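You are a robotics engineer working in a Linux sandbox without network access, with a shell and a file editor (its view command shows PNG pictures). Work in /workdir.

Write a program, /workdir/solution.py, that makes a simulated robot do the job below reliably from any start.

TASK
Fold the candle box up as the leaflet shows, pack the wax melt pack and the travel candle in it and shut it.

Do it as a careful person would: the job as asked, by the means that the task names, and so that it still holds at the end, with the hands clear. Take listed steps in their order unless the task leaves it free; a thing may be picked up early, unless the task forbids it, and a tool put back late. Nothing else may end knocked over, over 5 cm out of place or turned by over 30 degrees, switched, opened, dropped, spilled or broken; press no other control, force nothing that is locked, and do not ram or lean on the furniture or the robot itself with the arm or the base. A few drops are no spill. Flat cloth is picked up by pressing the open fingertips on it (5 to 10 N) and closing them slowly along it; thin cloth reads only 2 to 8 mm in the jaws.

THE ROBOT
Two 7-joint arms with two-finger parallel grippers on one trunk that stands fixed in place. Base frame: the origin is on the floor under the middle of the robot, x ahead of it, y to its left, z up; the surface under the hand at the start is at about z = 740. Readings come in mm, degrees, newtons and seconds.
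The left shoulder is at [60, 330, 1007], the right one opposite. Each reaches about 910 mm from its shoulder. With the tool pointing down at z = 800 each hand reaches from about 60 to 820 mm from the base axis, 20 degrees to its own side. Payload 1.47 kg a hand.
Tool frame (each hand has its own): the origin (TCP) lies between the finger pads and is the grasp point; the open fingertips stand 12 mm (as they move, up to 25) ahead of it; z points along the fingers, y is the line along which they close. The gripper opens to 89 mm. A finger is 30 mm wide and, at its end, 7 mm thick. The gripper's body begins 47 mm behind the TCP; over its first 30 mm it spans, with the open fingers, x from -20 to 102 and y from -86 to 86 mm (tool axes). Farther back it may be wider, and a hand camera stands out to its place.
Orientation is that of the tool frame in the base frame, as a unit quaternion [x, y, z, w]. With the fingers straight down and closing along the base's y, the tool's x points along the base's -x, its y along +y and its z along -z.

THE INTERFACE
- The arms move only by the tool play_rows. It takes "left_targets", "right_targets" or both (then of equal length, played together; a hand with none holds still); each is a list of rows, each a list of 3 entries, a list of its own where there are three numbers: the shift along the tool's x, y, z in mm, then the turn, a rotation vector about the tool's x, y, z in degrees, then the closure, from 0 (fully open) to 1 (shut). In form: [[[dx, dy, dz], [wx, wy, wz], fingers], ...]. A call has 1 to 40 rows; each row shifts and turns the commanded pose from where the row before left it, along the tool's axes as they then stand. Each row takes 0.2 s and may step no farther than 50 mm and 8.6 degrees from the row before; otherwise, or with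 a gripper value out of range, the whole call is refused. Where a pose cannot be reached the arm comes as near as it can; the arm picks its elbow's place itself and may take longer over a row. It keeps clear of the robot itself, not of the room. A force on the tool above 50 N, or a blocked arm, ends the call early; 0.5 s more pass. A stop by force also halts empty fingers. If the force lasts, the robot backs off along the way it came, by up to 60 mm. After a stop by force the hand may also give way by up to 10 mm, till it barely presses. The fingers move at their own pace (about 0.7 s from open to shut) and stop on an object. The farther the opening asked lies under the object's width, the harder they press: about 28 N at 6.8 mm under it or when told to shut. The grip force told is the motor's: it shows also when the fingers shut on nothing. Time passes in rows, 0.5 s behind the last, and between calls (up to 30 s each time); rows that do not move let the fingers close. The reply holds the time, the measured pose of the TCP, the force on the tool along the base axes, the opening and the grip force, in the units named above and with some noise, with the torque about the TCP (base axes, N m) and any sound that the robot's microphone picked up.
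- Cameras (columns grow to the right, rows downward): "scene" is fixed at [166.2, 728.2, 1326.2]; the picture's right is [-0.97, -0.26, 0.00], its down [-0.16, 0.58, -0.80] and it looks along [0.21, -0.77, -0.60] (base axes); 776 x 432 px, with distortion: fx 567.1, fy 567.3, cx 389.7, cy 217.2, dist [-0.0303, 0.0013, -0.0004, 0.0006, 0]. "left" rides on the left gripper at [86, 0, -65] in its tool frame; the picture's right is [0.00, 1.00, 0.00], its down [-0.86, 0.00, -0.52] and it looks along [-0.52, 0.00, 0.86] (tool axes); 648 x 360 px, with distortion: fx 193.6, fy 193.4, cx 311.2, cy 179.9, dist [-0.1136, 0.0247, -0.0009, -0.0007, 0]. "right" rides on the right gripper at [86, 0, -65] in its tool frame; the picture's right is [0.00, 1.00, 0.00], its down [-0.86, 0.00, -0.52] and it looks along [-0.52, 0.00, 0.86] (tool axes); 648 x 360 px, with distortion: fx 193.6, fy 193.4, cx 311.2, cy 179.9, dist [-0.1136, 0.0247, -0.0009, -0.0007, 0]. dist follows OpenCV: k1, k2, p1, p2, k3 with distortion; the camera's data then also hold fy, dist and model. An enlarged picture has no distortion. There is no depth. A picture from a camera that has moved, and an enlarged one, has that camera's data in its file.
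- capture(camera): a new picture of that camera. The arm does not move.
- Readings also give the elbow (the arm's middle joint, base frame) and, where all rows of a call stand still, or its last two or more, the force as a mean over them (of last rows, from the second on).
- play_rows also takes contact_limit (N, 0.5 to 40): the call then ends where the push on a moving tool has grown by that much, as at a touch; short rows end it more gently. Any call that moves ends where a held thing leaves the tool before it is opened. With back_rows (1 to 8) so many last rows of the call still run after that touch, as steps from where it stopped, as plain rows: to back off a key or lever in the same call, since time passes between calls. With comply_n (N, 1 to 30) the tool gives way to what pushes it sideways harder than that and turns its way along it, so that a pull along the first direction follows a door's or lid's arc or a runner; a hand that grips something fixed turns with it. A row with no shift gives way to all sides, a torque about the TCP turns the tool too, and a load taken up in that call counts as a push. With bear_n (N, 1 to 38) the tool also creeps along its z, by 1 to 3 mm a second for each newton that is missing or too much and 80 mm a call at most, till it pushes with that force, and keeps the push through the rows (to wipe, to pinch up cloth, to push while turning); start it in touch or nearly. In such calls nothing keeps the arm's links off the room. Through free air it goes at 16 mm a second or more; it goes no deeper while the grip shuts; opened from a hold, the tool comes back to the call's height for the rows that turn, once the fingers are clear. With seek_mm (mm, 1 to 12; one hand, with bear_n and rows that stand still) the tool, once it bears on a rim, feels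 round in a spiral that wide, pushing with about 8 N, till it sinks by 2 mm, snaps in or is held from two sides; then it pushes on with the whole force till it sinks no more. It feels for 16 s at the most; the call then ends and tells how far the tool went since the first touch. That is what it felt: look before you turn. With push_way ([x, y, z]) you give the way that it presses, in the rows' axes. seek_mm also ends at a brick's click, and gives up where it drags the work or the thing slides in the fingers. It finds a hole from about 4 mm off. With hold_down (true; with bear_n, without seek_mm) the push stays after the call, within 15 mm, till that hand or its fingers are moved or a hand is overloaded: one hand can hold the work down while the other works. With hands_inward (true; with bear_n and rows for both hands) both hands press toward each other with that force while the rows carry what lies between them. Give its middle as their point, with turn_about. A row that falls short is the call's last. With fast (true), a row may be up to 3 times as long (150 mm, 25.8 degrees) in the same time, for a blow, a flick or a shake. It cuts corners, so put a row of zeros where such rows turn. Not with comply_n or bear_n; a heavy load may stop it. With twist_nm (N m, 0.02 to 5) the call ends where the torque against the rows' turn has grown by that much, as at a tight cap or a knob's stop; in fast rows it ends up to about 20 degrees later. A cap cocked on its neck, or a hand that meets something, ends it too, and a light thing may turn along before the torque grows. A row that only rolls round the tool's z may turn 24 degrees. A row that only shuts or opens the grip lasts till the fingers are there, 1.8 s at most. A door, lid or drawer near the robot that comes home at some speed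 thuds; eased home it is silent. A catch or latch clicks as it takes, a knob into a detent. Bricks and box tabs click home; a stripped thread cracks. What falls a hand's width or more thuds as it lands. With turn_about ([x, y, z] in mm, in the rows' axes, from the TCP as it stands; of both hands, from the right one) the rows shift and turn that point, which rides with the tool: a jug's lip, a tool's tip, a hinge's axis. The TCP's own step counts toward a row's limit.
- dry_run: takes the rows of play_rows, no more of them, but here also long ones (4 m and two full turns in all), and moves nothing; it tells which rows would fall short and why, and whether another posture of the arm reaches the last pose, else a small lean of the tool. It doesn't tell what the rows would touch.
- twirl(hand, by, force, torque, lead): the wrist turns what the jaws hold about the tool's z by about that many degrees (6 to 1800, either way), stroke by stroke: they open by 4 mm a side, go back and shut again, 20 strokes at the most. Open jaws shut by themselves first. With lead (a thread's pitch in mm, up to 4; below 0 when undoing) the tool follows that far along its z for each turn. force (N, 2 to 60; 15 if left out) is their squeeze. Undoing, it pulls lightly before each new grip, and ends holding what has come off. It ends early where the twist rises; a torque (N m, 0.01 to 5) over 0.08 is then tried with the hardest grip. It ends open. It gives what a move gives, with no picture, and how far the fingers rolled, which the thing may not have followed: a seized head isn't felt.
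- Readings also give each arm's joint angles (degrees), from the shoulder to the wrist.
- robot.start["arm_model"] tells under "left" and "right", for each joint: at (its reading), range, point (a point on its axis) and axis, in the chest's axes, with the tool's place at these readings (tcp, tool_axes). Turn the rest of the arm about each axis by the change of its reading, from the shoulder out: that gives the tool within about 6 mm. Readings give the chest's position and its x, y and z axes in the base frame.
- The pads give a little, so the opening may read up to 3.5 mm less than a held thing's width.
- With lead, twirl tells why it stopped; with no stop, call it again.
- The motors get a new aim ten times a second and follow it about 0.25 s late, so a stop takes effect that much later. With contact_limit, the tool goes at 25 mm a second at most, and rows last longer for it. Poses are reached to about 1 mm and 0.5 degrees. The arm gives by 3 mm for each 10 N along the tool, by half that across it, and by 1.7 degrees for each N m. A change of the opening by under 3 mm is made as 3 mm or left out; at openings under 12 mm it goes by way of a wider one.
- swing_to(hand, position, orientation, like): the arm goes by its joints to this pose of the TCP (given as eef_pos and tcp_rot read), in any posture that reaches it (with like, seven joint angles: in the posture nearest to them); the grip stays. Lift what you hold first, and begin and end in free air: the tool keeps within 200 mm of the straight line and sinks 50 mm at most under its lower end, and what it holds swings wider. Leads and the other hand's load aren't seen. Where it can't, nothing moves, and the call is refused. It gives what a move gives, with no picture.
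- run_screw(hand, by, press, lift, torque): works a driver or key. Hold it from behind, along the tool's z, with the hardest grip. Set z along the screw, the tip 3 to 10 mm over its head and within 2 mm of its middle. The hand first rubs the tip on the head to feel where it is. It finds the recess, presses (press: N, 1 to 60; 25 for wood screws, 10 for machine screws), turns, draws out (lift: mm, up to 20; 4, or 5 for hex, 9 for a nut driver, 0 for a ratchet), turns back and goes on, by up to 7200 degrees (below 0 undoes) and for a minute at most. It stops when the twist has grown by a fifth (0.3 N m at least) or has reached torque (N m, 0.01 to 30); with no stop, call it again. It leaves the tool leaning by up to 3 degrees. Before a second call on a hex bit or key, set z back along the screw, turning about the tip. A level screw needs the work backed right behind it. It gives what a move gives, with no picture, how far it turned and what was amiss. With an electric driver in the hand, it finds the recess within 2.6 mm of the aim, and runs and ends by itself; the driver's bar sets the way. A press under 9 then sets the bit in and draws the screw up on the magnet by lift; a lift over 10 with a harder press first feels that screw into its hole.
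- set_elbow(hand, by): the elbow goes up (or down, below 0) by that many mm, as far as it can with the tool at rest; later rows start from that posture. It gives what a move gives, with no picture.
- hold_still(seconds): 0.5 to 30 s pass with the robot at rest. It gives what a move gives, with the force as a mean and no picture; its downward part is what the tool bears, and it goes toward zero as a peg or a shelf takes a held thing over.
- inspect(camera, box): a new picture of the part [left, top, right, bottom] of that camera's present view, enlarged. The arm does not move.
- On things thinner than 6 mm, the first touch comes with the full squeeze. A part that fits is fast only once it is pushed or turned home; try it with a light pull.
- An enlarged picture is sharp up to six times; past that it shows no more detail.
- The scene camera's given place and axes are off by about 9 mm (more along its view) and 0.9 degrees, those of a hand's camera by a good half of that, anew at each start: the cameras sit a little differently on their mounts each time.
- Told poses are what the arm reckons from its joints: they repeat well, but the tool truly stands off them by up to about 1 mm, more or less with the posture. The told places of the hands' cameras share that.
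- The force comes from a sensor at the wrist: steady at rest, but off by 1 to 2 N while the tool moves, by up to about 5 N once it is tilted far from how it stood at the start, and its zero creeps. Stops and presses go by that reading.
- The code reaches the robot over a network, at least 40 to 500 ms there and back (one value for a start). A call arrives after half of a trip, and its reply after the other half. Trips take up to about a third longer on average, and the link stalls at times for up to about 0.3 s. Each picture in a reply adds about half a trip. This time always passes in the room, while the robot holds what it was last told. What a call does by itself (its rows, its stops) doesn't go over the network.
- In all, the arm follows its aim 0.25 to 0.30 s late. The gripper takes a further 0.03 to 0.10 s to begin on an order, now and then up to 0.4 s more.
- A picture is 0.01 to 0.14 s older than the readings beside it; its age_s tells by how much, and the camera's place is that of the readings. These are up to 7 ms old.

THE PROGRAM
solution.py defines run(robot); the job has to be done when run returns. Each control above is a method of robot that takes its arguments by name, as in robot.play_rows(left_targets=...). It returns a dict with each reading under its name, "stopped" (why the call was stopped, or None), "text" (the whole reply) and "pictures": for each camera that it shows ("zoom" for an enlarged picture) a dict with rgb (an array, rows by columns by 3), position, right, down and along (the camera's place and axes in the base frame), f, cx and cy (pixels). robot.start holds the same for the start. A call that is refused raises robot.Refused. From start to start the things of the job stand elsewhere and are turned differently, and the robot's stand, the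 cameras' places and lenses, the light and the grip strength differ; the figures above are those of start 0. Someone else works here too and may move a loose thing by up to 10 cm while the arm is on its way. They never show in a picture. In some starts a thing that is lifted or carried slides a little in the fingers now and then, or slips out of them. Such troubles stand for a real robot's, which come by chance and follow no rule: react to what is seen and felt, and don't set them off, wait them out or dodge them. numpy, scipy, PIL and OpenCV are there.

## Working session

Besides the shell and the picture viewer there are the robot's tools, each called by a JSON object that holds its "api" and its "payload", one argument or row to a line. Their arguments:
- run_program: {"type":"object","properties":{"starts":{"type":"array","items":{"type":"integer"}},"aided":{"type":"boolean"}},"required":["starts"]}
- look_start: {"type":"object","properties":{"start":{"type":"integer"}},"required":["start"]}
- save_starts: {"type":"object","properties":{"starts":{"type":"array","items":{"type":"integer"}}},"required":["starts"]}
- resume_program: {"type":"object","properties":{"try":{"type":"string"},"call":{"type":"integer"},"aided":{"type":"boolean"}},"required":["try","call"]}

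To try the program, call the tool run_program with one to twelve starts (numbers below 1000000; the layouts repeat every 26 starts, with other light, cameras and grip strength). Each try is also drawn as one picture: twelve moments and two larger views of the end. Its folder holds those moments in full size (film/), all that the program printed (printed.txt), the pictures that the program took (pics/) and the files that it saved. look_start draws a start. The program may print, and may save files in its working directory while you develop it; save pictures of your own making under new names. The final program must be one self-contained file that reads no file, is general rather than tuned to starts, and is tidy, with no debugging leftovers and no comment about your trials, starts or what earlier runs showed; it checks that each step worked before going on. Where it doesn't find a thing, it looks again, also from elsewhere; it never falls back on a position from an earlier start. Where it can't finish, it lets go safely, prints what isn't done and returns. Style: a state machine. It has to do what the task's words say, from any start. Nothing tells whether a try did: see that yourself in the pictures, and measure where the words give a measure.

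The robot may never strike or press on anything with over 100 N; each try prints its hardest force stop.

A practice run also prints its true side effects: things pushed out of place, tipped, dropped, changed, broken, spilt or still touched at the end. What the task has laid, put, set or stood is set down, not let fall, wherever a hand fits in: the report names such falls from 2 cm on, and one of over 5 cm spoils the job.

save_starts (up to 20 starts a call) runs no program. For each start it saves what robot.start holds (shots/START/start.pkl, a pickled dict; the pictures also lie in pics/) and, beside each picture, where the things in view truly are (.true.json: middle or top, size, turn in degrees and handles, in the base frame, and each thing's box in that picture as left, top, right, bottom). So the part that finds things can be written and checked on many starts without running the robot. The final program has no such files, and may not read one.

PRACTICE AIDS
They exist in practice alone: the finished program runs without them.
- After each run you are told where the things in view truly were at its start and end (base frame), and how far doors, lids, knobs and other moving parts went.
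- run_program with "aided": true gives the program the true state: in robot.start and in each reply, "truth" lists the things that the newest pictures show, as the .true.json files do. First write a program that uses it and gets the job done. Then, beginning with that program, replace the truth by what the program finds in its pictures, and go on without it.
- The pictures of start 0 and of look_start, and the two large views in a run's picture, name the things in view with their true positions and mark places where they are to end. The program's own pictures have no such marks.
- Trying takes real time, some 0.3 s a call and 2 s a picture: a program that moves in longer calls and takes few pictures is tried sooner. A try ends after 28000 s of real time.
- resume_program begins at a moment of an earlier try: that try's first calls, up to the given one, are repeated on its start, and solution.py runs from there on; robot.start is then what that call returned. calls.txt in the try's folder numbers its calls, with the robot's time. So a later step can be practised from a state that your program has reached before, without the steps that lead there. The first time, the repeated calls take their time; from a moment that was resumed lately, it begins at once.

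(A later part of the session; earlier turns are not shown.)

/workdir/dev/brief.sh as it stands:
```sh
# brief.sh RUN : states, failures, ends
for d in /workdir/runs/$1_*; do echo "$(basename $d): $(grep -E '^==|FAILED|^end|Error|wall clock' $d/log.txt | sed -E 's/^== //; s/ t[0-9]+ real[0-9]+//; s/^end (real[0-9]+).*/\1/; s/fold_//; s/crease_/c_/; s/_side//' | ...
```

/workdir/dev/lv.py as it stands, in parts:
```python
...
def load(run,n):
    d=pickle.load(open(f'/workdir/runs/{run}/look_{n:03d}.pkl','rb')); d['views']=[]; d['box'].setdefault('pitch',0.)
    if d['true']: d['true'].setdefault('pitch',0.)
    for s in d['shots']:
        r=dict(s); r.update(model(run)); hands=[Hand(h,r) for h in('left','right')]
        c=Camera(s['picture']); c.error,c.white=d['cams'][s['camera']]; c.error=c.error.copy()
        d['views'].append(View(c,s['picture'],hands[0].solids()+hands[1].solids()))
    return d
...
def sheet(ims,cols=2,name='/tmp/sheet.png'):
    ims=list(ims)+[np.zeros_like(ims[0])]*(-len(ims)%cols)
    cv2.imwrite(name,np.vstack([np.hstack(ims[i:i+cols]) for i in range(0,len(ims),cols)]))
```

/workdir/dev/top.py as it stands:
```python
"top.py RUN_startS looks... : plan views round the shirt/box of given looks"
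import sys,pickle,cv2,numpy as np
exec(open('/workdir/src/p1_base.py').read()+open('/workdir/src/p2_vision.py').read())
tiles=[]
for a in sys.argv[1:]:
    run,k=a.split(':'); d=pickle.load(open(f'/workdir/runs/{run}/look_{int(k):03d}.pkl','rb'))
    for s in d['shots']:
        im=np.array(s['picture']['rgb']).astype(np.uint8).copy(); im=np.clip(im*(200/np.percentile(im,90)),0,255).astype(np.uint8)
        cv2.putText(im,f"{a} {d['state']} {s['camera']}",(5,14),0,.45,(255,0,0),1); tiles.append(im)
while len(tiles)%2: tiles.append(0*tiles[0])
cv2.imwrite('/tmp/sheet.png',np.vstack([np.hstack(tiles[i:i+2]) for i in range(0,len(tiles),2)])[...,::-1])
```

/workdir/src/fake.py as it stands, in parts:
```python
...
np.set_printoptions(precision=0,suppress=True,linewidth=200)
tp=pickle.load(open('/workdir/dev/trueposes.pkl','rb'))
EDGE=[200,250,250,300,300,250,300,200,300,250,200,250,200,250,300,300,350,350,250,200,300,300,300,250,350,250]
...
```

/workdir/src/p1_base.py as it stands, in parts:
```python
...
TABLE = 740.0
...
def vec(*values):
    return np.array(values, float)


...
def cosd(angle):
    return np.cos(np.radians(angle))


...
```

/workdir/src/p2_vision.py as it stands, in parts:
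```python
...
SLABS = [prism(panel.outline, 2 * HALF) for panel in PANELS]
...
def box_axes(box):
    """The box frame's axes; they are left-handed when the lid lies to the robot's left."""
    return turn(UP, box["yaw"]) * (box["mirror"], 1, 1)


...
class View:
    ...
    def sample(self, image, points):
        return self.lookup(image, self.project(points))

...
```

```bash
cd /workdir; cat > /tmp/plan.py <<'EOF'
import sys; sys.path.insert(0,'/workdir/dev')
from lv import *
tiles=[]
for a in sys.argv[1:]:
    run,n=a.split(':'); d=load(run,int(n)); t=d['true']; 
    if 'mirror' not in t or d['state']=='survey': t['mirror']=1 if cosd(t['yaw'])<0 else -1
    A=box_axes(t); o=vec(t['x'],t['y'],TABLE+3); end=-t['mirror']; s=2.2
    xs=np.arange(-100,100,1/s); ys=(np.arange(-60,140,1/s)+(200 if end>0 else 100))*end
    P=o+xs[None,:,None]*A[:,0]+ys[:,None,None]*A[:,1]
    best=max(d['views'],key=lambda v:v.sample(v.seen,P).mean()-np.linalg.norm(v.position-P[220,220])/900)
    im=np.clip(best.sample(best.rgb,P)*215,0,255).astype(np.uint8)[...,::-1].copy()
    for sl in SLABS:
        c=np.c_[(sl[:,0]+100)*s,(sl[:,1]*end-abs(ys[0]))*s]; cv2.polylines(im,[cv2.convexHull(c.astype(np.int32))],True,(255,0,0),1)
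    cv2.putText(im,a+' yaw%d'%t['yaw'],(5,14),0,.5,(0,0,255),1); tiles.append(im[:430,:426])
sheet(tiles,3)
EOF
ls runs/06[01]_start{2,25,4,15}/look* 2>/dev/null | tr '\n' ' '; python /tmp/plan.py 061_start2:3 061_start25:3 061_start4:3 061_start15:3 060_start5:3 059_start3:2
```

```text
runs/060_start15/look_001.pkl runs/060_start15/look_002.pkl runs/060_start15/look_003.pkl runs/060_start15/look_004.pkl runs/060_start2/look_001.pkl runs/060_start2/look_002.pkl runs/060_start2/look_003.pkl runs/060_start2/look_004.pkl runs/060_start2/look_005.pkl runs/060_start25/look_001.pkl runs/060_start25/look_002.pkl runs/060_start25/look_003.pkl runs/060_start25/look_004.pkl runs/060_start25/look_005.pkl runs/061_start15/look_001.pkl runs/061_start15/look_002.pkl runs/061_start15/look_003.pkl runs/061_start15/look_004.pkl runs/061_start2/look_001.pkl runs/061_start2/look_002.pkl runs/061_start2/look_003.pkl runs/061_start25/look_001.pkl runs/061_start25/look_002.pkl runs/061_start25/look_003.pkl runs/061_start4/look_001.pkl runs/061_start4/look_002.pkl runs/061_start4/look_003.pkl 
```

View /tmp/sheet.png

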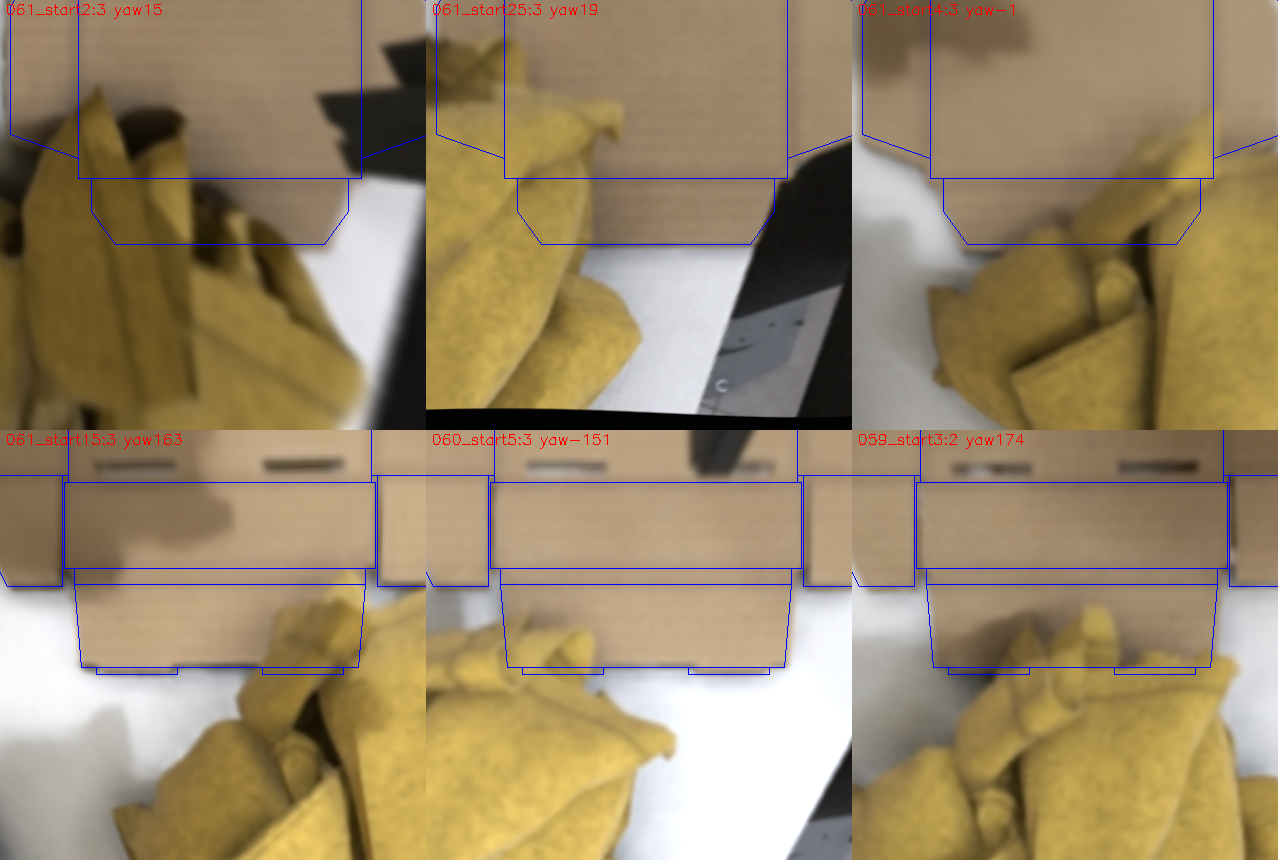

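```bash
cd /workdir; sed -n '/== free_blank/,$p' runs/060_start2/log.txt | cut -c1-200 | head -40; echo; sed -n '/== free_blank/,$p' runs/060_start25/log.txt | cut -c1-200 | head -40; python dev/top.py 060_start2:4 060_start2:5 060_start25:4 060_start25:5; ls runs/060_start2/film runs/061_start2/film | tr '\n' ' '
```

```text
== free_blank #8 t17 real29 [381.3 252.7 740 ]
#9 t21 L1118 K 
#10 t23 L1118 F 
#11 t24 L1118 K 
 loc3 0.89 [0.5 -1 -0.1] 
#14 t26 L1120 F F[-1 1.3 -3.5]@[-34 106 7] box[-1 2 0 0 0] 
#15 t28 L1120 Fbear F[-2.6 1.9 -9.1]@[-34 106 7] box[-1 2 1 0 0] 
#16 t31 L1120 Fbear F[-11.5 7.9 -32.9]@[-36 108 7] box[-3 3 1 0 0] 
 loc4 0.80 [1 2.2 -0.4] 
#19 t32 L1121 K F[-11.5 8 -33.1]@[-33 103 7] box[-2 -2 1 0 0] 
#20 t35 L1122 K F[-11.1 7.6 -32.8]@[-33 103 7] K[-0 -0.6 -3.8]@[-34 212 8] -shirt[391 334 764] box[-2 -2 1 0 0] stopped in row 11 (left hand): the force on the tool changed by as much as was asked; th
#21 t38 L1124 K F[-10.9 7.4 -32.5]@[-34 103 7] K[1.1 0.3 -4.5]@[-34 212 9] w8.7 box[-2 -2 1 0 0] 
#22 t40 L1126 K F[-10.7 7.4 -32.7]@[-34 103 7] K[0.3 1.6 -1.5]@[-33 220 11] w8.7 -shirt[387 337 764] box[-2 -2 1 0 0] 
#23 t41 L1126 K F[-10.5 7.2 -32.3]@[-34 103 7] K[0.4 2.1 -0.5]@[-32 228 12] w8.4 -shirt[387 342 764] box[-2 -2 1 0 0] 
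#24 t42 L1126 K F[-8.7 5.5 -31.2]@[-35 104 7] K[0.6 1.2 -0.8]@[-33 236 13] w8.4 -shirt[386 349 765] box[-3 -1 1 0 0] 
#25 t43 L1126 K F[-8.6 5.2 -31 ]@[-35 104 7] K[0.6 1.3 -0.8]@[-32 245 14] w8.4 -shirt[386 355 765] box[-3 -1 1 0 0] 
#26 t44 L1126 K F[-8.6 5.1 -31 ]@[-35 104 7] w8.4 -shirt[386 361 765] box[-3 -1 1 0 0] 
#27 t45 L1126 K F[-8.6 5.1 -31.3]@[-35 104 7] w8.4 -shirt[386 368 765] box[-3 -1 1 0 0] 
#28 t46 L1128 K F[-8.5 4.9 -31.1]@[-35 104 7] w8.4 box[-3 -1 1 0 0] 
#29 t48 L1128 K F[-8.6 5.1 -31.1]@[-35 104 7] w8.4 LID=4 -shirt[386 371 769] box[-3 -1 1 0 0] 
#30 t49 L1128 K F[-8.1 4.8 -30.8]@[-35 105 7] K[0.7 4.4 1.7]@[-33 276 52] w8.4 LID=11 -shirt[386 373 773] box[-3 -1 0 0 0] 
#31 t50 L1128 K F[-3.9 -2.1 -29.3]@[-36 109 7] K[0.8 11.2 4.6]@[-33 282 62] w8.4 LID=16 FL=-2 box[-7 4 1 2 0] 
#32 t52 L1129 K F[-5.1 -0.5 -31.3]@[-36 109 7] LID=3 -shirt[384 372 767] box[-7 4 1 2 0] 
#33 t55 L1130 F box[-7 2 1 2 0] 
 loc5 0.72 [0.8 -1.6 -0.2] 
end real828 11:19:43 edge 248.0 -34.0 {'LID': 3, 'FL': -2}

== free_blank #8 t18 real30 [373.6 263.5 740 ]
#9 t22 L1118 K 
#10 t24 L1118 F 
#11 t25 L1118 K 
 loc3 0.88 [-0.3 -0.2 0.2] 
#14 t27 L1120 F F[-0.3 0.4 -2.5]@[-45 107 8] 
#15 t29 L1120 Fbear F[-2.8 1.7 -7.9]@[-45 107 8] 
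#16 t32 L1120 Fbear F[-9.9 5.5 -30.3]@[-47 108 8] 
 loc4 0.68 [0.2 -0.1 0.3] 
#19 t33 L1121 K F[-10.1 5.5 -30.9]@[-46 107 8] 
#20 t36 L1122 K F[-9.6 5.4 -30.6]@[-46 107 8] K[-0.1 -0.5 -3.4]@[-69 211 11] -shirt[390 333 762] stopped in row 11 (left hand): the force on the tool changed by as much as was asked; the commanded pos
#21 t40 L1124 K F[-10.7 5.7 -32 ]@[-47 107 8] K[-1.6 -0.7 -5.4]@[-66 213 11] w9.2 
#22 t42 L1126 K F[-9.5 5.3 -31.2]@[-47 107 7] K[-0.7 2.4 -2.2]@[-66 220 14] w8.8 
#23 t43 L1126 K F[-8.5 4.7 -30.8]@[-47 108 7] K[-0.6 5.3 -0.3]@[-66 228 15] w8.8 -shirt[387 338 763] 
#24 t44 L1126 K F[-6.7 2.9 -29.8]@[-48 109 8] K[-0.6 7.4 0.5]@[-67 234 17] w8.3 FL=-2 LID=2 -shirt[386 342 763] box[-2 3 1 -1 0] 
#25 t46 L1126 K F[-5.3 0.8 -30.5]@[-49 110 7] K[-0.2 10 1 ]@[-67 241 18] w8.3 LID=4 -shirt[386 346 763] box[-3 3 1 0 0] 
#26 t47 L1126 K F[-4.4 -0.6 -29.8]@[-49 111 8] K[0.4 11.6 1.2]@[-67 249 20] w8.3 FL=-4 box[-4 4 1 0 0] 
#27 t48 L1126 K F[-2.9 -3.9 -29.9]@[-50 114 8] K[-0.7 15.5 1.8]@[-67 256 21] w8.3 LID=6 -shirt[384 352 763] box[-7 6 1 1 0] 
#28 t49 L1128 K F[-2.1 -5.8 -30 ]@[-50 115 8] K[-1 17.3 2.3]@[-67 260 23] w8.3 box[-8 7 1 1 0] 
#29 t50 L1128 K F[-1.9 -6.8 -30.7]@[-50 116 8] K[-2.3 13.8 4.1]@[-65 266 37] w8.3 LID=11 -shirt[383 357 766] box[-9 8 1 2 0] 
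#30 t52 L1128 K F[-0.7 -9.6 -30.4]@[-51 118 8] K[-1.3 9.6 4.3]@[-65 275 51] w8.0 FL=-2 LID=16 box[-11 20 1 2 0] 
#31 t53 L1128 K F[0.4 -11.5 -29.7]@[-52 120 8] K[-1.5 19.8 8.8]@[-64 280 59] w8.0 LID=20 -shirt[381 361 771] box[-11 23 1 2 0] 
#32 t55 L1129 K F[0.7 -10.4 -30.8]@[-52 120 8] LID=6 -shirt[382 361 766] box[-11 23 1 2 0] 
#33 t56 L1130 F box[-4 12 1 1 0] 
 loc5 0.64 [0.3 -0.8 0.1] 
end real953 11:21:50 edge 252.0 -36.0 {'FL': -2, 'LID': 6}
runs/060_start2/film: 00_0s.png 01_6s.png 02_11s.png 03_11s.png 04_17s.png 05_23s.png 06_31s.png 07_38s.png 08_44s.png 09_44s.png 10_50s.png 11_55s.png  runs/061_start2/film: 00_0s.png 01_11s.png 02_17s.png 03_31s.png 04_37s.png 05_49s.png 06_54s.png 07_65s.png 08_70s.png 09_83s.png 10_88s.png 11_97s.png 
```

View /tmp/sheet.png

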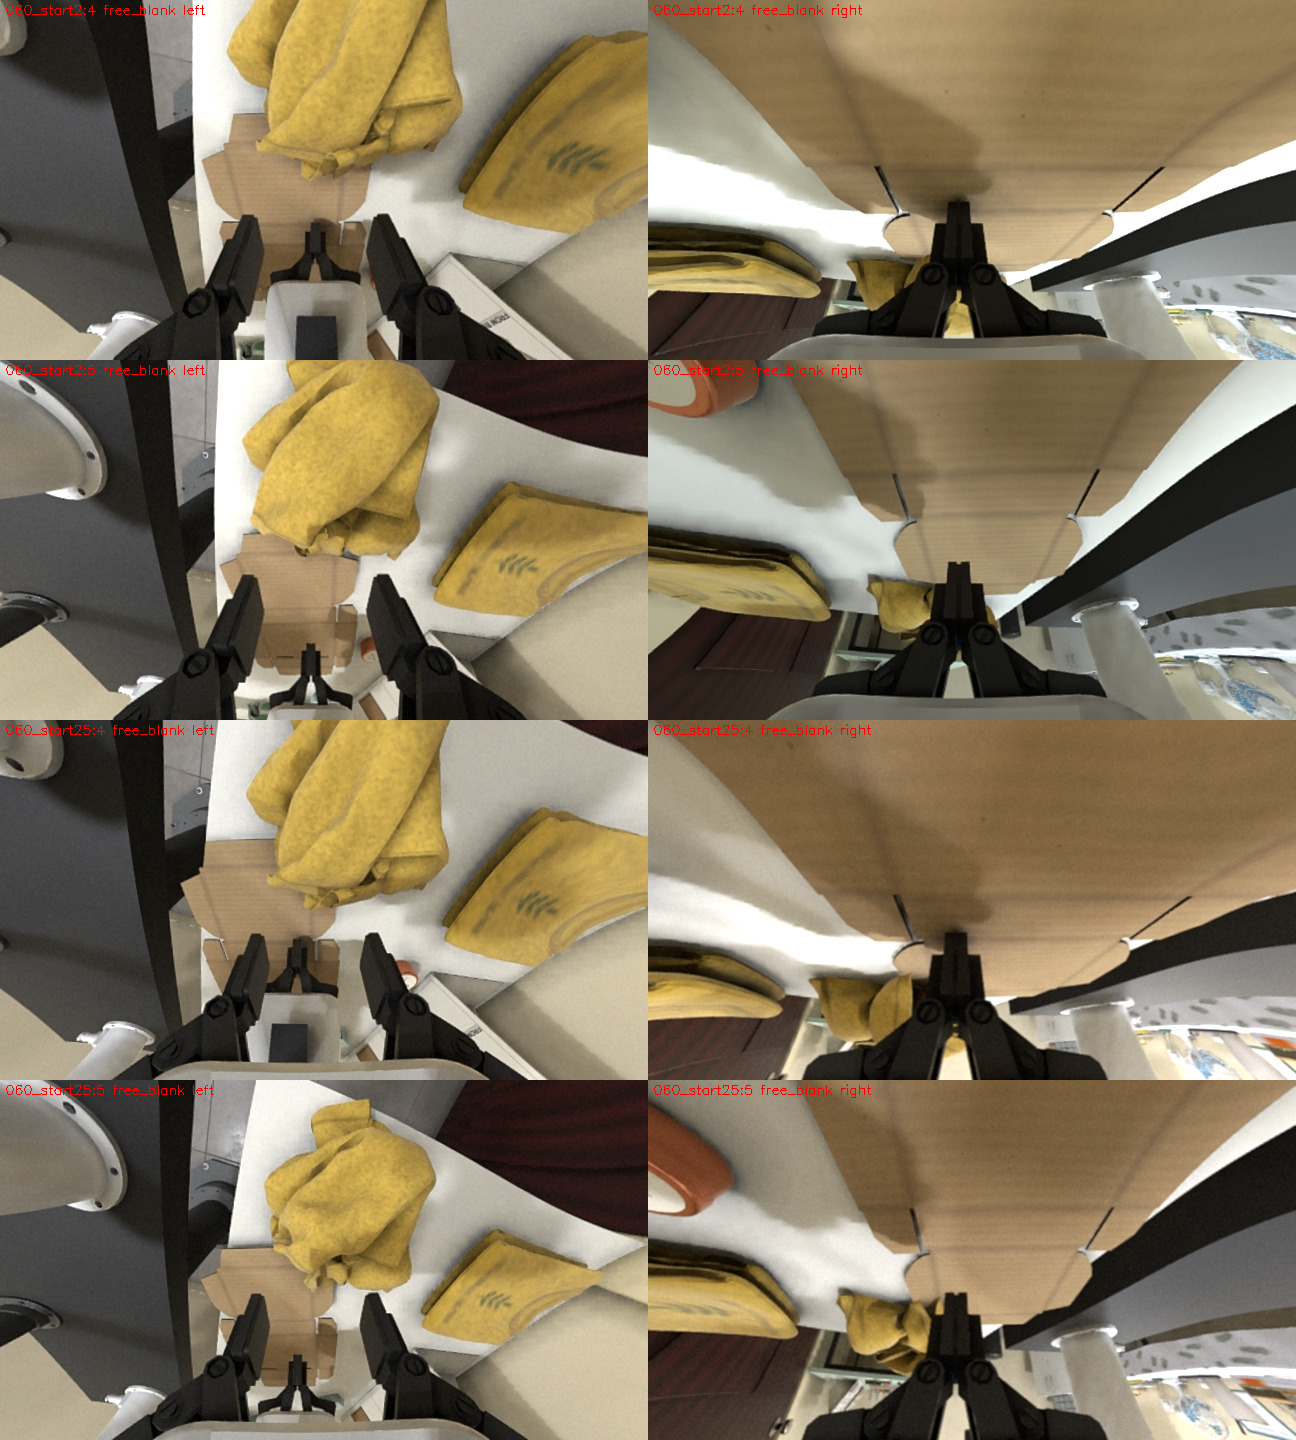

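```bash
cd /workdir; for s in 2 25 4 15; do echo "--- $s"; sed -n '/== free_blank/,$p' runs/061_start$s/log.txt | sed -E 's/ L[0-9]+ / /; s/; the commanded.*//; s/\(the readings.*//' | cut -c1-150 | head -$([ $s = 2 ] && echo 56 || echo 34) | tail -n +6; done
```

```text
--- 2
#13 t29 K 
 loc3 0.90 [-1.3 -0.2 0.1] 
#16 t31 K box[2 0 1 0 0] 
#17 t34 K K[-0.3 -0.3 -2.8]@[-35 211 10] -shirt[391 334 764] box[2 0 2 0 1] stopped in row 10 (left hand): the force on the tool changed by as much as
#18 t37 K K[0.4 -0.4 -3.2]@[-34 212 10] w8.4 -shirt[387 331 764] box[3 -4 2 4 1] 
#19 t38 K w8.4 -shirt[386 336 765] box[3 4 2 5 1] 
#20 t40 F w8.4 box[3 4 1 5 0] 
#21 t41 Fbear F[-1.1 1.3 -6.8]@[-35 180 6] K[0.5 -0.2 3.3]@[-33 219 15] w8.4 FL=2 box[2 4 1 5 0] 
#22 t44 Fbear F[-6.7 6 -30.5]@[-38 183 4] w8.1 box[-2 7 1 5 0] 
#23 t45 K F[-6.6 5.7 -30.2]@[-38 183 4] K[-0.1 -0.3 4 ]@[-33 223 22] w8.1 FL=8 box[-2 7 1 5 0] 
#24 t46 K F[-6.4 5.5 -30.3]@[-38 183 4] K[0.1 -0.5 5.3]@[-33 223 24] w8.1 FL=10 box[-2 7 1 5 0] 
#25 t47 K F[-6.4 5.5 -30.3]@[-38 183 4] K[0.1 -0.5 6.6]@[-33 224 26] w8.1 FL=13 box[-1 8 1 5 0] 
#26 t48 K F[-6 5.1 -30 ]@[-38 183 4] K[1.3 -1.8 6.5]@[-34 225 30] w8.1 FL=19 box[-1 8 1 5 0] 
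#27 t49 K F[-6.1 5.3 -30 ]@[-38 183 4] K[1.4 -1.6 6.9]@[-33 225 32] w8.1 FL=25 box[-1 8 1 5 0] 
#28 t50 K F[-6.2 5.3 -30.2]@[-38 183 4] K[1.3 -2 6.6]@[-33 226 35] w8.1 FL=31 box[-1 8 1 5 0] 
#29 t51 K F[-6.4 5.6 -30.6]@[-38 183 4] K[1 -2.1 5.7]@[-33 226 39] w8.1 FL=38 -shirt[386 339 769] box[-1 8 1 5 0] 
#30 t52 K F[-5.9 5.1 -30.2]@[-38 183 4] K[0.6 -1.8 5.3]@[-33 227 42] w8.1 FL=52 box[-1 8 1 5 0] 
#31 t53 K F[-5.6 4.8 -29.7]@[-38 183 4] w7.5 FL=23 box[-1 8 1 5 0] 
#32 t54 K F[-5.6 4.9 -29.8]@[-38 183 4] w7.5 box[-1 8 1 5 0] 
#33 t55 K F[-5.4 4.7 -29.5]@[-38 183 4] w7.5 -shirt[386 339 773] box[-1 8 1 5 0] 
#34 t56 K F[-5.4 4.7 -29.5]@[-38 183 4] K[0.5 1.4 3 ]@[-32 230 63] w7.5 box[-2 7 1 5 0] 
#35 t57 K F[-5.2 4.4 -29.6]@[-38 184 4] K[0.4 2 4.3]@[-33 230 66] w7.5 box[-2 7 1 5 0] 
#36 t58 K F[-4 3.4 -28.9]@[-38 184 4] K[0.8 2.2 5.2]@[-33 230 68] w7.5 box[-3 8 1 5 0] 
#37 t59 K F[-4.5 3.5 -29.1]@[-39 184 4] K[1.1 3 7.2]@[-33 230 71] w7.5 -shirt[386 339 777] box[-3 8 1 5 0] 
#38 t60 K F[-3.9 2.8 -28.8]@[-39 184 4] K[1.6 3.3 8.3]@[-32 231 73] w7.5 box[-3 8 1 5 0] 
#39 t61 K F[-3.7 2.3 -28.6]@[-39 185 4] K[1.4 4.1 9.3]@[-33 231 76] w7.5 box[-3 8 1 5 0] 
#40 t62 K F[-3.2 1.3 -28.1]@[-39 185 4] K[1.7 4.4 11.2]@[-33 231 78] w7.5 RW=2 box[-3 9 1 5 0] 
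#41 t63 K F[-2.8 0.6 -27.9]@[-39 185 4] K[2 4.4 13 ]@[-32 232 80] w7.5 box[-3 9 1 5 0] 
#42 t64 K F[-2.6 0.1 -29 ]@[-39 186 4] K[2.2 4.5 14.5]@[-31 232 82] w7.5 -shirt[385 339 781] box[-4 10 1 5 0] 
#43 t65 K F[-2.3 -0.3 -28.5]@[-39 186 4] K[1.5 5.5 15.9]@[-32 233 85] w7.5 box[-3 10 1 5 0] 
#44 t66 K F[-2.3 -0.8 -28.6]@[-39 187 4] K[1.9 5.8 17.8]@[-31 233 87] w7.5 box[-3 11 1 5 0] 
#45 t67 K F[-2.1 -1.3 -28.4]@[-39 187 4] K[1.8 5.8 18.6]@[-32 233 89] w7.5 box[-3 11 1 5 0] 
#46 t69 K F[-3.8 -3.4 -28.8]@[-36 190 4] K[6.5 5.3 18.6]@[-8 233 90] w7.5 -shirt[373 335 784] box[-6 14 1 7 0] 
#47 t70 K F[-3.6 -4.1 -28.6]@[-37 190 4] K[1.2 7.8 17.7]@[-30 247 90] w7.5 -shirt[380 342 781] box[-6 14 1 7 0] 
#48 t72 K F[0.4 -5.2 -28.2]@[-41 189 5] K[-3.1 4.1 17.9]@[-53 235 93] w7.5 LID=2 -shirt[388 339 782] box[-7 13 1 6 0] 
#49 t74 K F[-0.4 -4.2 -29.5]@[-40 189 5] K[1.8 4.3 18.9]@[-31 234 94] w7.5 -shirt[382 337 783] box[-7 13 1 6 0] 
#50 t75 K F[-4.7 -3.6 -32.3]@[-37 191 6] K[7.2 4.4 20.7]@[-9 234 95] w7.5 -shirt[371 334 785] box[-10 15 1 8 0] 
#51 t77 K F[-3.8 -4.3 -30.1]@[-36 191 6] K[1.1 7.3 19.4]@[-31 247 95] w7.5 -shirt[377 340 782] box[-10 15 1 8 0] 
#52 t79 K F[0.4 -5.2 -28.3]@[-40 190 5] K[-3.3 3.7 17.2]@[-54 234 94] w7.5 -shirt[385 338 782] box[-9 14 1 6 0] 
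#53 t80 K F[-0.2 -4.4 -28.8]@[-40 190 5] K[1.8 3.6 16.9]@[-32 234 95] w7.5 -shirt[379 336 783] box[-9 14 1 7 0] 
#54 t82 K F[-0.9 -3.8 -30.5]@[-40 190 6] K[2.1 4 19.6]@[-32 235 97] w7.5 box[-9 14 1 7 0] 
#55 t83 K F[-4.6 -3.5 -32.7]@[-37 191 7] K[6.8 3.9 20.8]@[-9 235 98] w7.5 LID=4 -shirt[370 333 785] box[-12 15 1 8 0] 
#56 t85 K F[-3.5 -4.6 -29.6]@[-37 191 7] K[1 6.6 18.5]@[-31 248 98] w7.5 -shirt[375 339 783] box[-12 15 1 8 0] 
#57 t87 K F[-0.2 -4.6 -28.4]@[-41 190 7] K[-3.6 3.5 17.1]@[-55 235 97] w7.5 -shirt[384 337 783] box[-11 13 1 7 0] 
#58 t88 K F[-0.6 -3.9 -28.7]@[-41 190 6] K[1.7 3.5 17.5]@[-32 235 98] w7.5 -shirt[378 335 783] box[-11 13 1 7 0] 
#59 t89 K F[-2.3 4.8 -15.7]@[-43 183 3] w1.7 RW=0 LID=0 RBE=45 BW=47 FL=17 LBE=59 FW=-16 -shirt[376 338 769] box[-17 33 47 10 47] the right forearm le
FAILED stopped in row 4 (right hand): the force on the tool passed its limit at 61 N 
#60 t91 K F[-1.4 0.5 -3.2]@[-44 182 6] LID=-2 RBE=44 BW=43 LBE=57 box[-17 28 43 10 41] 
#61 t92 K F[-1.2 0.6 -3.2]@[-44 182 6] box[-17 28 43 10 41] 
#62 t93 K F[-1.2 0.6 -3.1]@[-44 182 6] box[-17 28 43 10 41] 
#63 t94 F F[-1.2 0.5 -3.2]@[-44 182 6] box[-17 28 43 10 41] 
--- 25
#13 t31 K 
 loc3 0.85 [-0.3 -1.1 0.3] 
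#16 t33 K 
#17 t36 K K[-0.2 -0.3 -3.3]@[-69 211 13] -shirt[390 334 762] stopped in row 10 (left hand): the force on the tool changed by as much as was asked
#18 t39 K K[0.2 -1.1 -4.2]@[-68 211 14] w9.5 box[5 1 1 -3 0] 
#19 t40 K w8.8 -shirt[386 336 764] box[5 6 1 -3 0] 
#20 t42 F w8.8 box[5 6 1 -3 0] 
#21 t44 Fbear F[-2 2.1 -7.5]@[-50 180 6] w8.8 box[3 8 1 -3 0] 
#22 t47 Fbear F[-7 6.1 -29.7]@[-53 183 4] w8.8 RW=4 FL=2 box[0 10 1 -3 0] 
#23 t47 K F[-0.1 1 -3.5]@[-57 185 6] w8.8 RW=1 RBE=19 BW=11 LBE=19 box[-12 4 13 0 11] stopped in row 1 (right hand): the force on the tool passed its 
FAILED stopped in row 1 (right hand): the force on the tool passed its limit at 50 N 
#24 t49 K F[0.5 0.5 -3.8]@[-57 186 7] box[-12 4 14 0 11] 
#25 t50 K F[0.4 0.4 -4.1]@[-57 186 7] box[-12 4 13 0 11] 
#26 t52 K F[0.3 0.3 -3.8]@[-57 186 7] box[-12 4 13 0 11] 
#27 t53 F F[0.1 0.4 -3.7]@[-57 186 7] box[-12 4 13 0 11] 
#28 t54 F box[-12 0 9 0 8] 
#29 t56 F box[-12 0 9 0 8] 
STILL SNAGGED
end real730 11:39:30 edge 248.0 -36.0 {'RW': 1, 'FL': 2, 'RBE': 19, 'BW': 11, 'LBE': 19}
--- 4
#14 t29 K F[0.4 -1.8 -1 ]@[35 150 111] K[-0.4 0 -2.5]@[37 229 9] -shirt[439 433 764] stopped in row 10 (left hand): the force on the tool changed by a
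#15 t33 K F[0.5 -1.8 -1.3]@[35 150 111] K[-0.9 0.3 -3.3]@[38 231 9] w6.5 box[0 -2 1 -4 0] 
#16 t34 K F[0.7 -1.7 -1.3]@[35 150 111] w6.5 -shirt[442 437 766] box[1 5 1 -4 0] 
#17 t36 F F[0.6 -1.7 -1.5]@[35 199 11] w6.5 box[1 5 1 -4 0] 
#18 t37 Fbear F[-0.5 -1.1 -6.1]@[35 199 6] K[0.6 0.4 2.1]@[38 238 15] w6.5 FL=4 box[0 5 1 -4 0] 
#19 t39 Fbear F[0.8 -2.5 -9.3]@[25 206 14] w2.8 w6.5 FL=15 LID=-128 LBE=111 BW=125 RBE=30 LFE=-45 FW=-4 candle[671 198 754] box[-97 111 17 31 14] hear
FAILED stopped in row 7 (right hand): the force on the tool passed its limit at 75 N 
#20 t41 K F[1.2 -2.3 -4.3]@[25 206 11] FL=11 LID=-53 LBE=57 BW=68 RBE=32 LFE=-52 box[-116 74 29 30 26] 
#21 t42 K F[0.9 -2.3 -3.9]@[25 206 11] LID=-51 BW=66 box[-117 74 29 30 27] 
#22 t44 K F[1.1 -2.4 -4.2]@[25 206 10] LID=-48 BW=64 box[-117 73 29 30 27] 
#23 t45 F F[1 -2.2 -4.1]@[25 206 10] box[-117 73 29 30 27] 
#24 t46 F F[0.9 -1.8 -1.1]@[27 180 45] FL=7 box[-118 71 29 31 26] 
#25 t48 F F[0.7 -1.9 -1.6]@[26 181 158] box[-118 71 29 31 26] 
STILL SNAGGED
end real629 11:38:06 edge 300.0 60.0 {'FL': 7, 'LID': -48, 'LBE': 57, 'BW': 64, 'RBE': 32, 'LFE': -52, 'FW': -4}
--- 15
 loc3 0.92 [-0.8 1.7 0.1] 
#15 t32 F 
#16 t35 F F[-1.1 -0 -3.9]@[55 -145 10] stopped in row 10 (left hand): the force on the tool changed by as much as was asked
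#17 t44 F F[-0.3 0.1 -3.4]@[58 -145 10] w8.0 -shirt[441 332 765] box[-2 -1 1 -1 1] 
#18 t45 F w7.6 -shirt[441 336 766] box[0 -7 1 0 1] 
#19 t47 K w7.6 box[0 -7 1 0 1] 
#20 t49 Kbear w7.6 K[-2.1 -2.9 -8 ]@[49 -112 5] WT=3 box[0 -8 1 -1 0] 
#21 t51 Kbear w7.6 K[-5.8 -11.5 -30.8]@[48 -114 4] box[-1 -10 1 -1 0] 
#22 t53 F w7.6 K[-5.8 -11.5 -30.7]@[48 -115 4] IW=2 box[-1 -10 1 -1 0] 
#23 t54 F w7.6 K[-5.8 -11.3 -30.8]@[48 -115 4] box[-1 -10 1 -1 0] 
#24 t56 F F[0.4 -0.6 1.8]@[59 -158 35] w7.6 K[-5.8 -11.1 -30.5]@[48 -115 4] WT=6 IW=4 box[-1 -10 1 -1 0] 
#25 t57 F F[0.7 -1 2.6]@[59 -159 41] w8.0 K[-5.3 -10.4 -30.8]@[48 -115 4] WT=9 IW=7 box[-1 -10 1 -1 0] 
#26 t58 F F[0.9 -1.3 3.3]@[58 -160 46] w8.0 K[-5 -9.7 -30.3]@[48 -116 4] WT=12 IW=9 -shirt[441 339 770] box[-1 -10 1 0 0] 
#27 t60 F F[1 -1.4 3.8]@[58 -160 49] w8.0 K[-4.9 -9.6 -29.7]@[48 -116 4] box[-2 -11 1 0 0] 
#28 t61 F F[0.6 -1.4 3.3]@[59 -161 52] w7.6 K[-5.1 -9.3 -30.1]@[48 -116 4] box[-2 -11 1 0 0] 
#29 t62 F F[0.7 -1 3.4]@[59 -161 56] w7.6 K[-4.9 -9.2 -30 ]@[48 -116 4] box[-2 -11 1 0 0] 
#30 t64 F F[0.6 -1 3.4]@[58 -162 59] w4.8 K[-4.8 -9.1 -29.8]@[48 -116 4] box[-2 -11 1 0 0] 
#31 t65 F F[0.6 -1.4 4.2]@[58 -162 62] w4.8 K[-5 -8.7 -29.7]@[48 -116 4] WT=14 IW=11 box[-2 -11 1 0 0] 
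#32 t66 F F[1.1 -1.6 4.7]@[58 -162 64] w4.8 K[-4.8 -8.6 -29.4]@[48 -116 4] WT=16 box[-2 -11 1 0 0] 
#33 t67 F F[1.6 -2.1 5.5]@[59 -162 68] w4.8 K[-4.5 -7.9 -29.4]@[47 -116 4] WT=20 box[-2 -11 1 0 0] 
#34 t68 F F[1.7 -2.7 6.4]@[59 -162 70] w4.8 K[-4.2 -6.8 -28.9]@[47 -117 4] WT=23 -shirt[442 338 774] box[-1 -12 1 0 0] 
#35 t69 F F[2.1 -3.3 7.2]@[59 -162 72] w4.8 K[-3.5 -4.9 -28 ]@[47 -117 3] WT=26 box[-2 -13 1 0 0] 
#36 t71 F F[2.4 -4.2 8.6]@[59 -163 74] w4.8 K[-3.4 -4.5 -29 ]@[47 -118 4] WT=28 box[-2 -14 1 0 0] 
#37 t72 F F[2.9 -4.9 10.1]@[59 -162 77] w4.8 K[-3.1 -3.1 -28.1]@[48 -119 4] WT=30 box[-2 -15 1 0 0] 
#38 t73 F F[3.1 -5.5 11.4]@[60 -163 79] w4.8 K[-2.9 -1.9 -28.4]@[48 -120 4] WT=32 box[-2 -16 1 0 0] 
#39 t74 F F[3.6 -5.9 12.9]@[61 -163 81] w4.8 K[-3.2 -0.6 -28.3]@[48 -121 4] WT=34 box[-2 -17 1 1 0] 
#40 t75 F F[4 -6.7 14.3]@[61 -163 83] w4.8 K[-3.4 1.1 -28.4]@[49 -122 4] WT=35 box[-3 -19 1 1 0] 
#41 t76 F F[3.7 -7.1 16.2]@[61 -163 85] w4.8 K[-3.7 2.5 -27.9]@[49 -123 4] WT=37 -shirt[441 338 778] box[-4 -21 1 2 0] 
#42 t78 F F[4.2 -7.8 17.4]@[61 -163 87] w4.8 K[-3.7 3.5 -28.1]@[50 -124 4] WT=39 box[-5 -23 1 3 0] 
```

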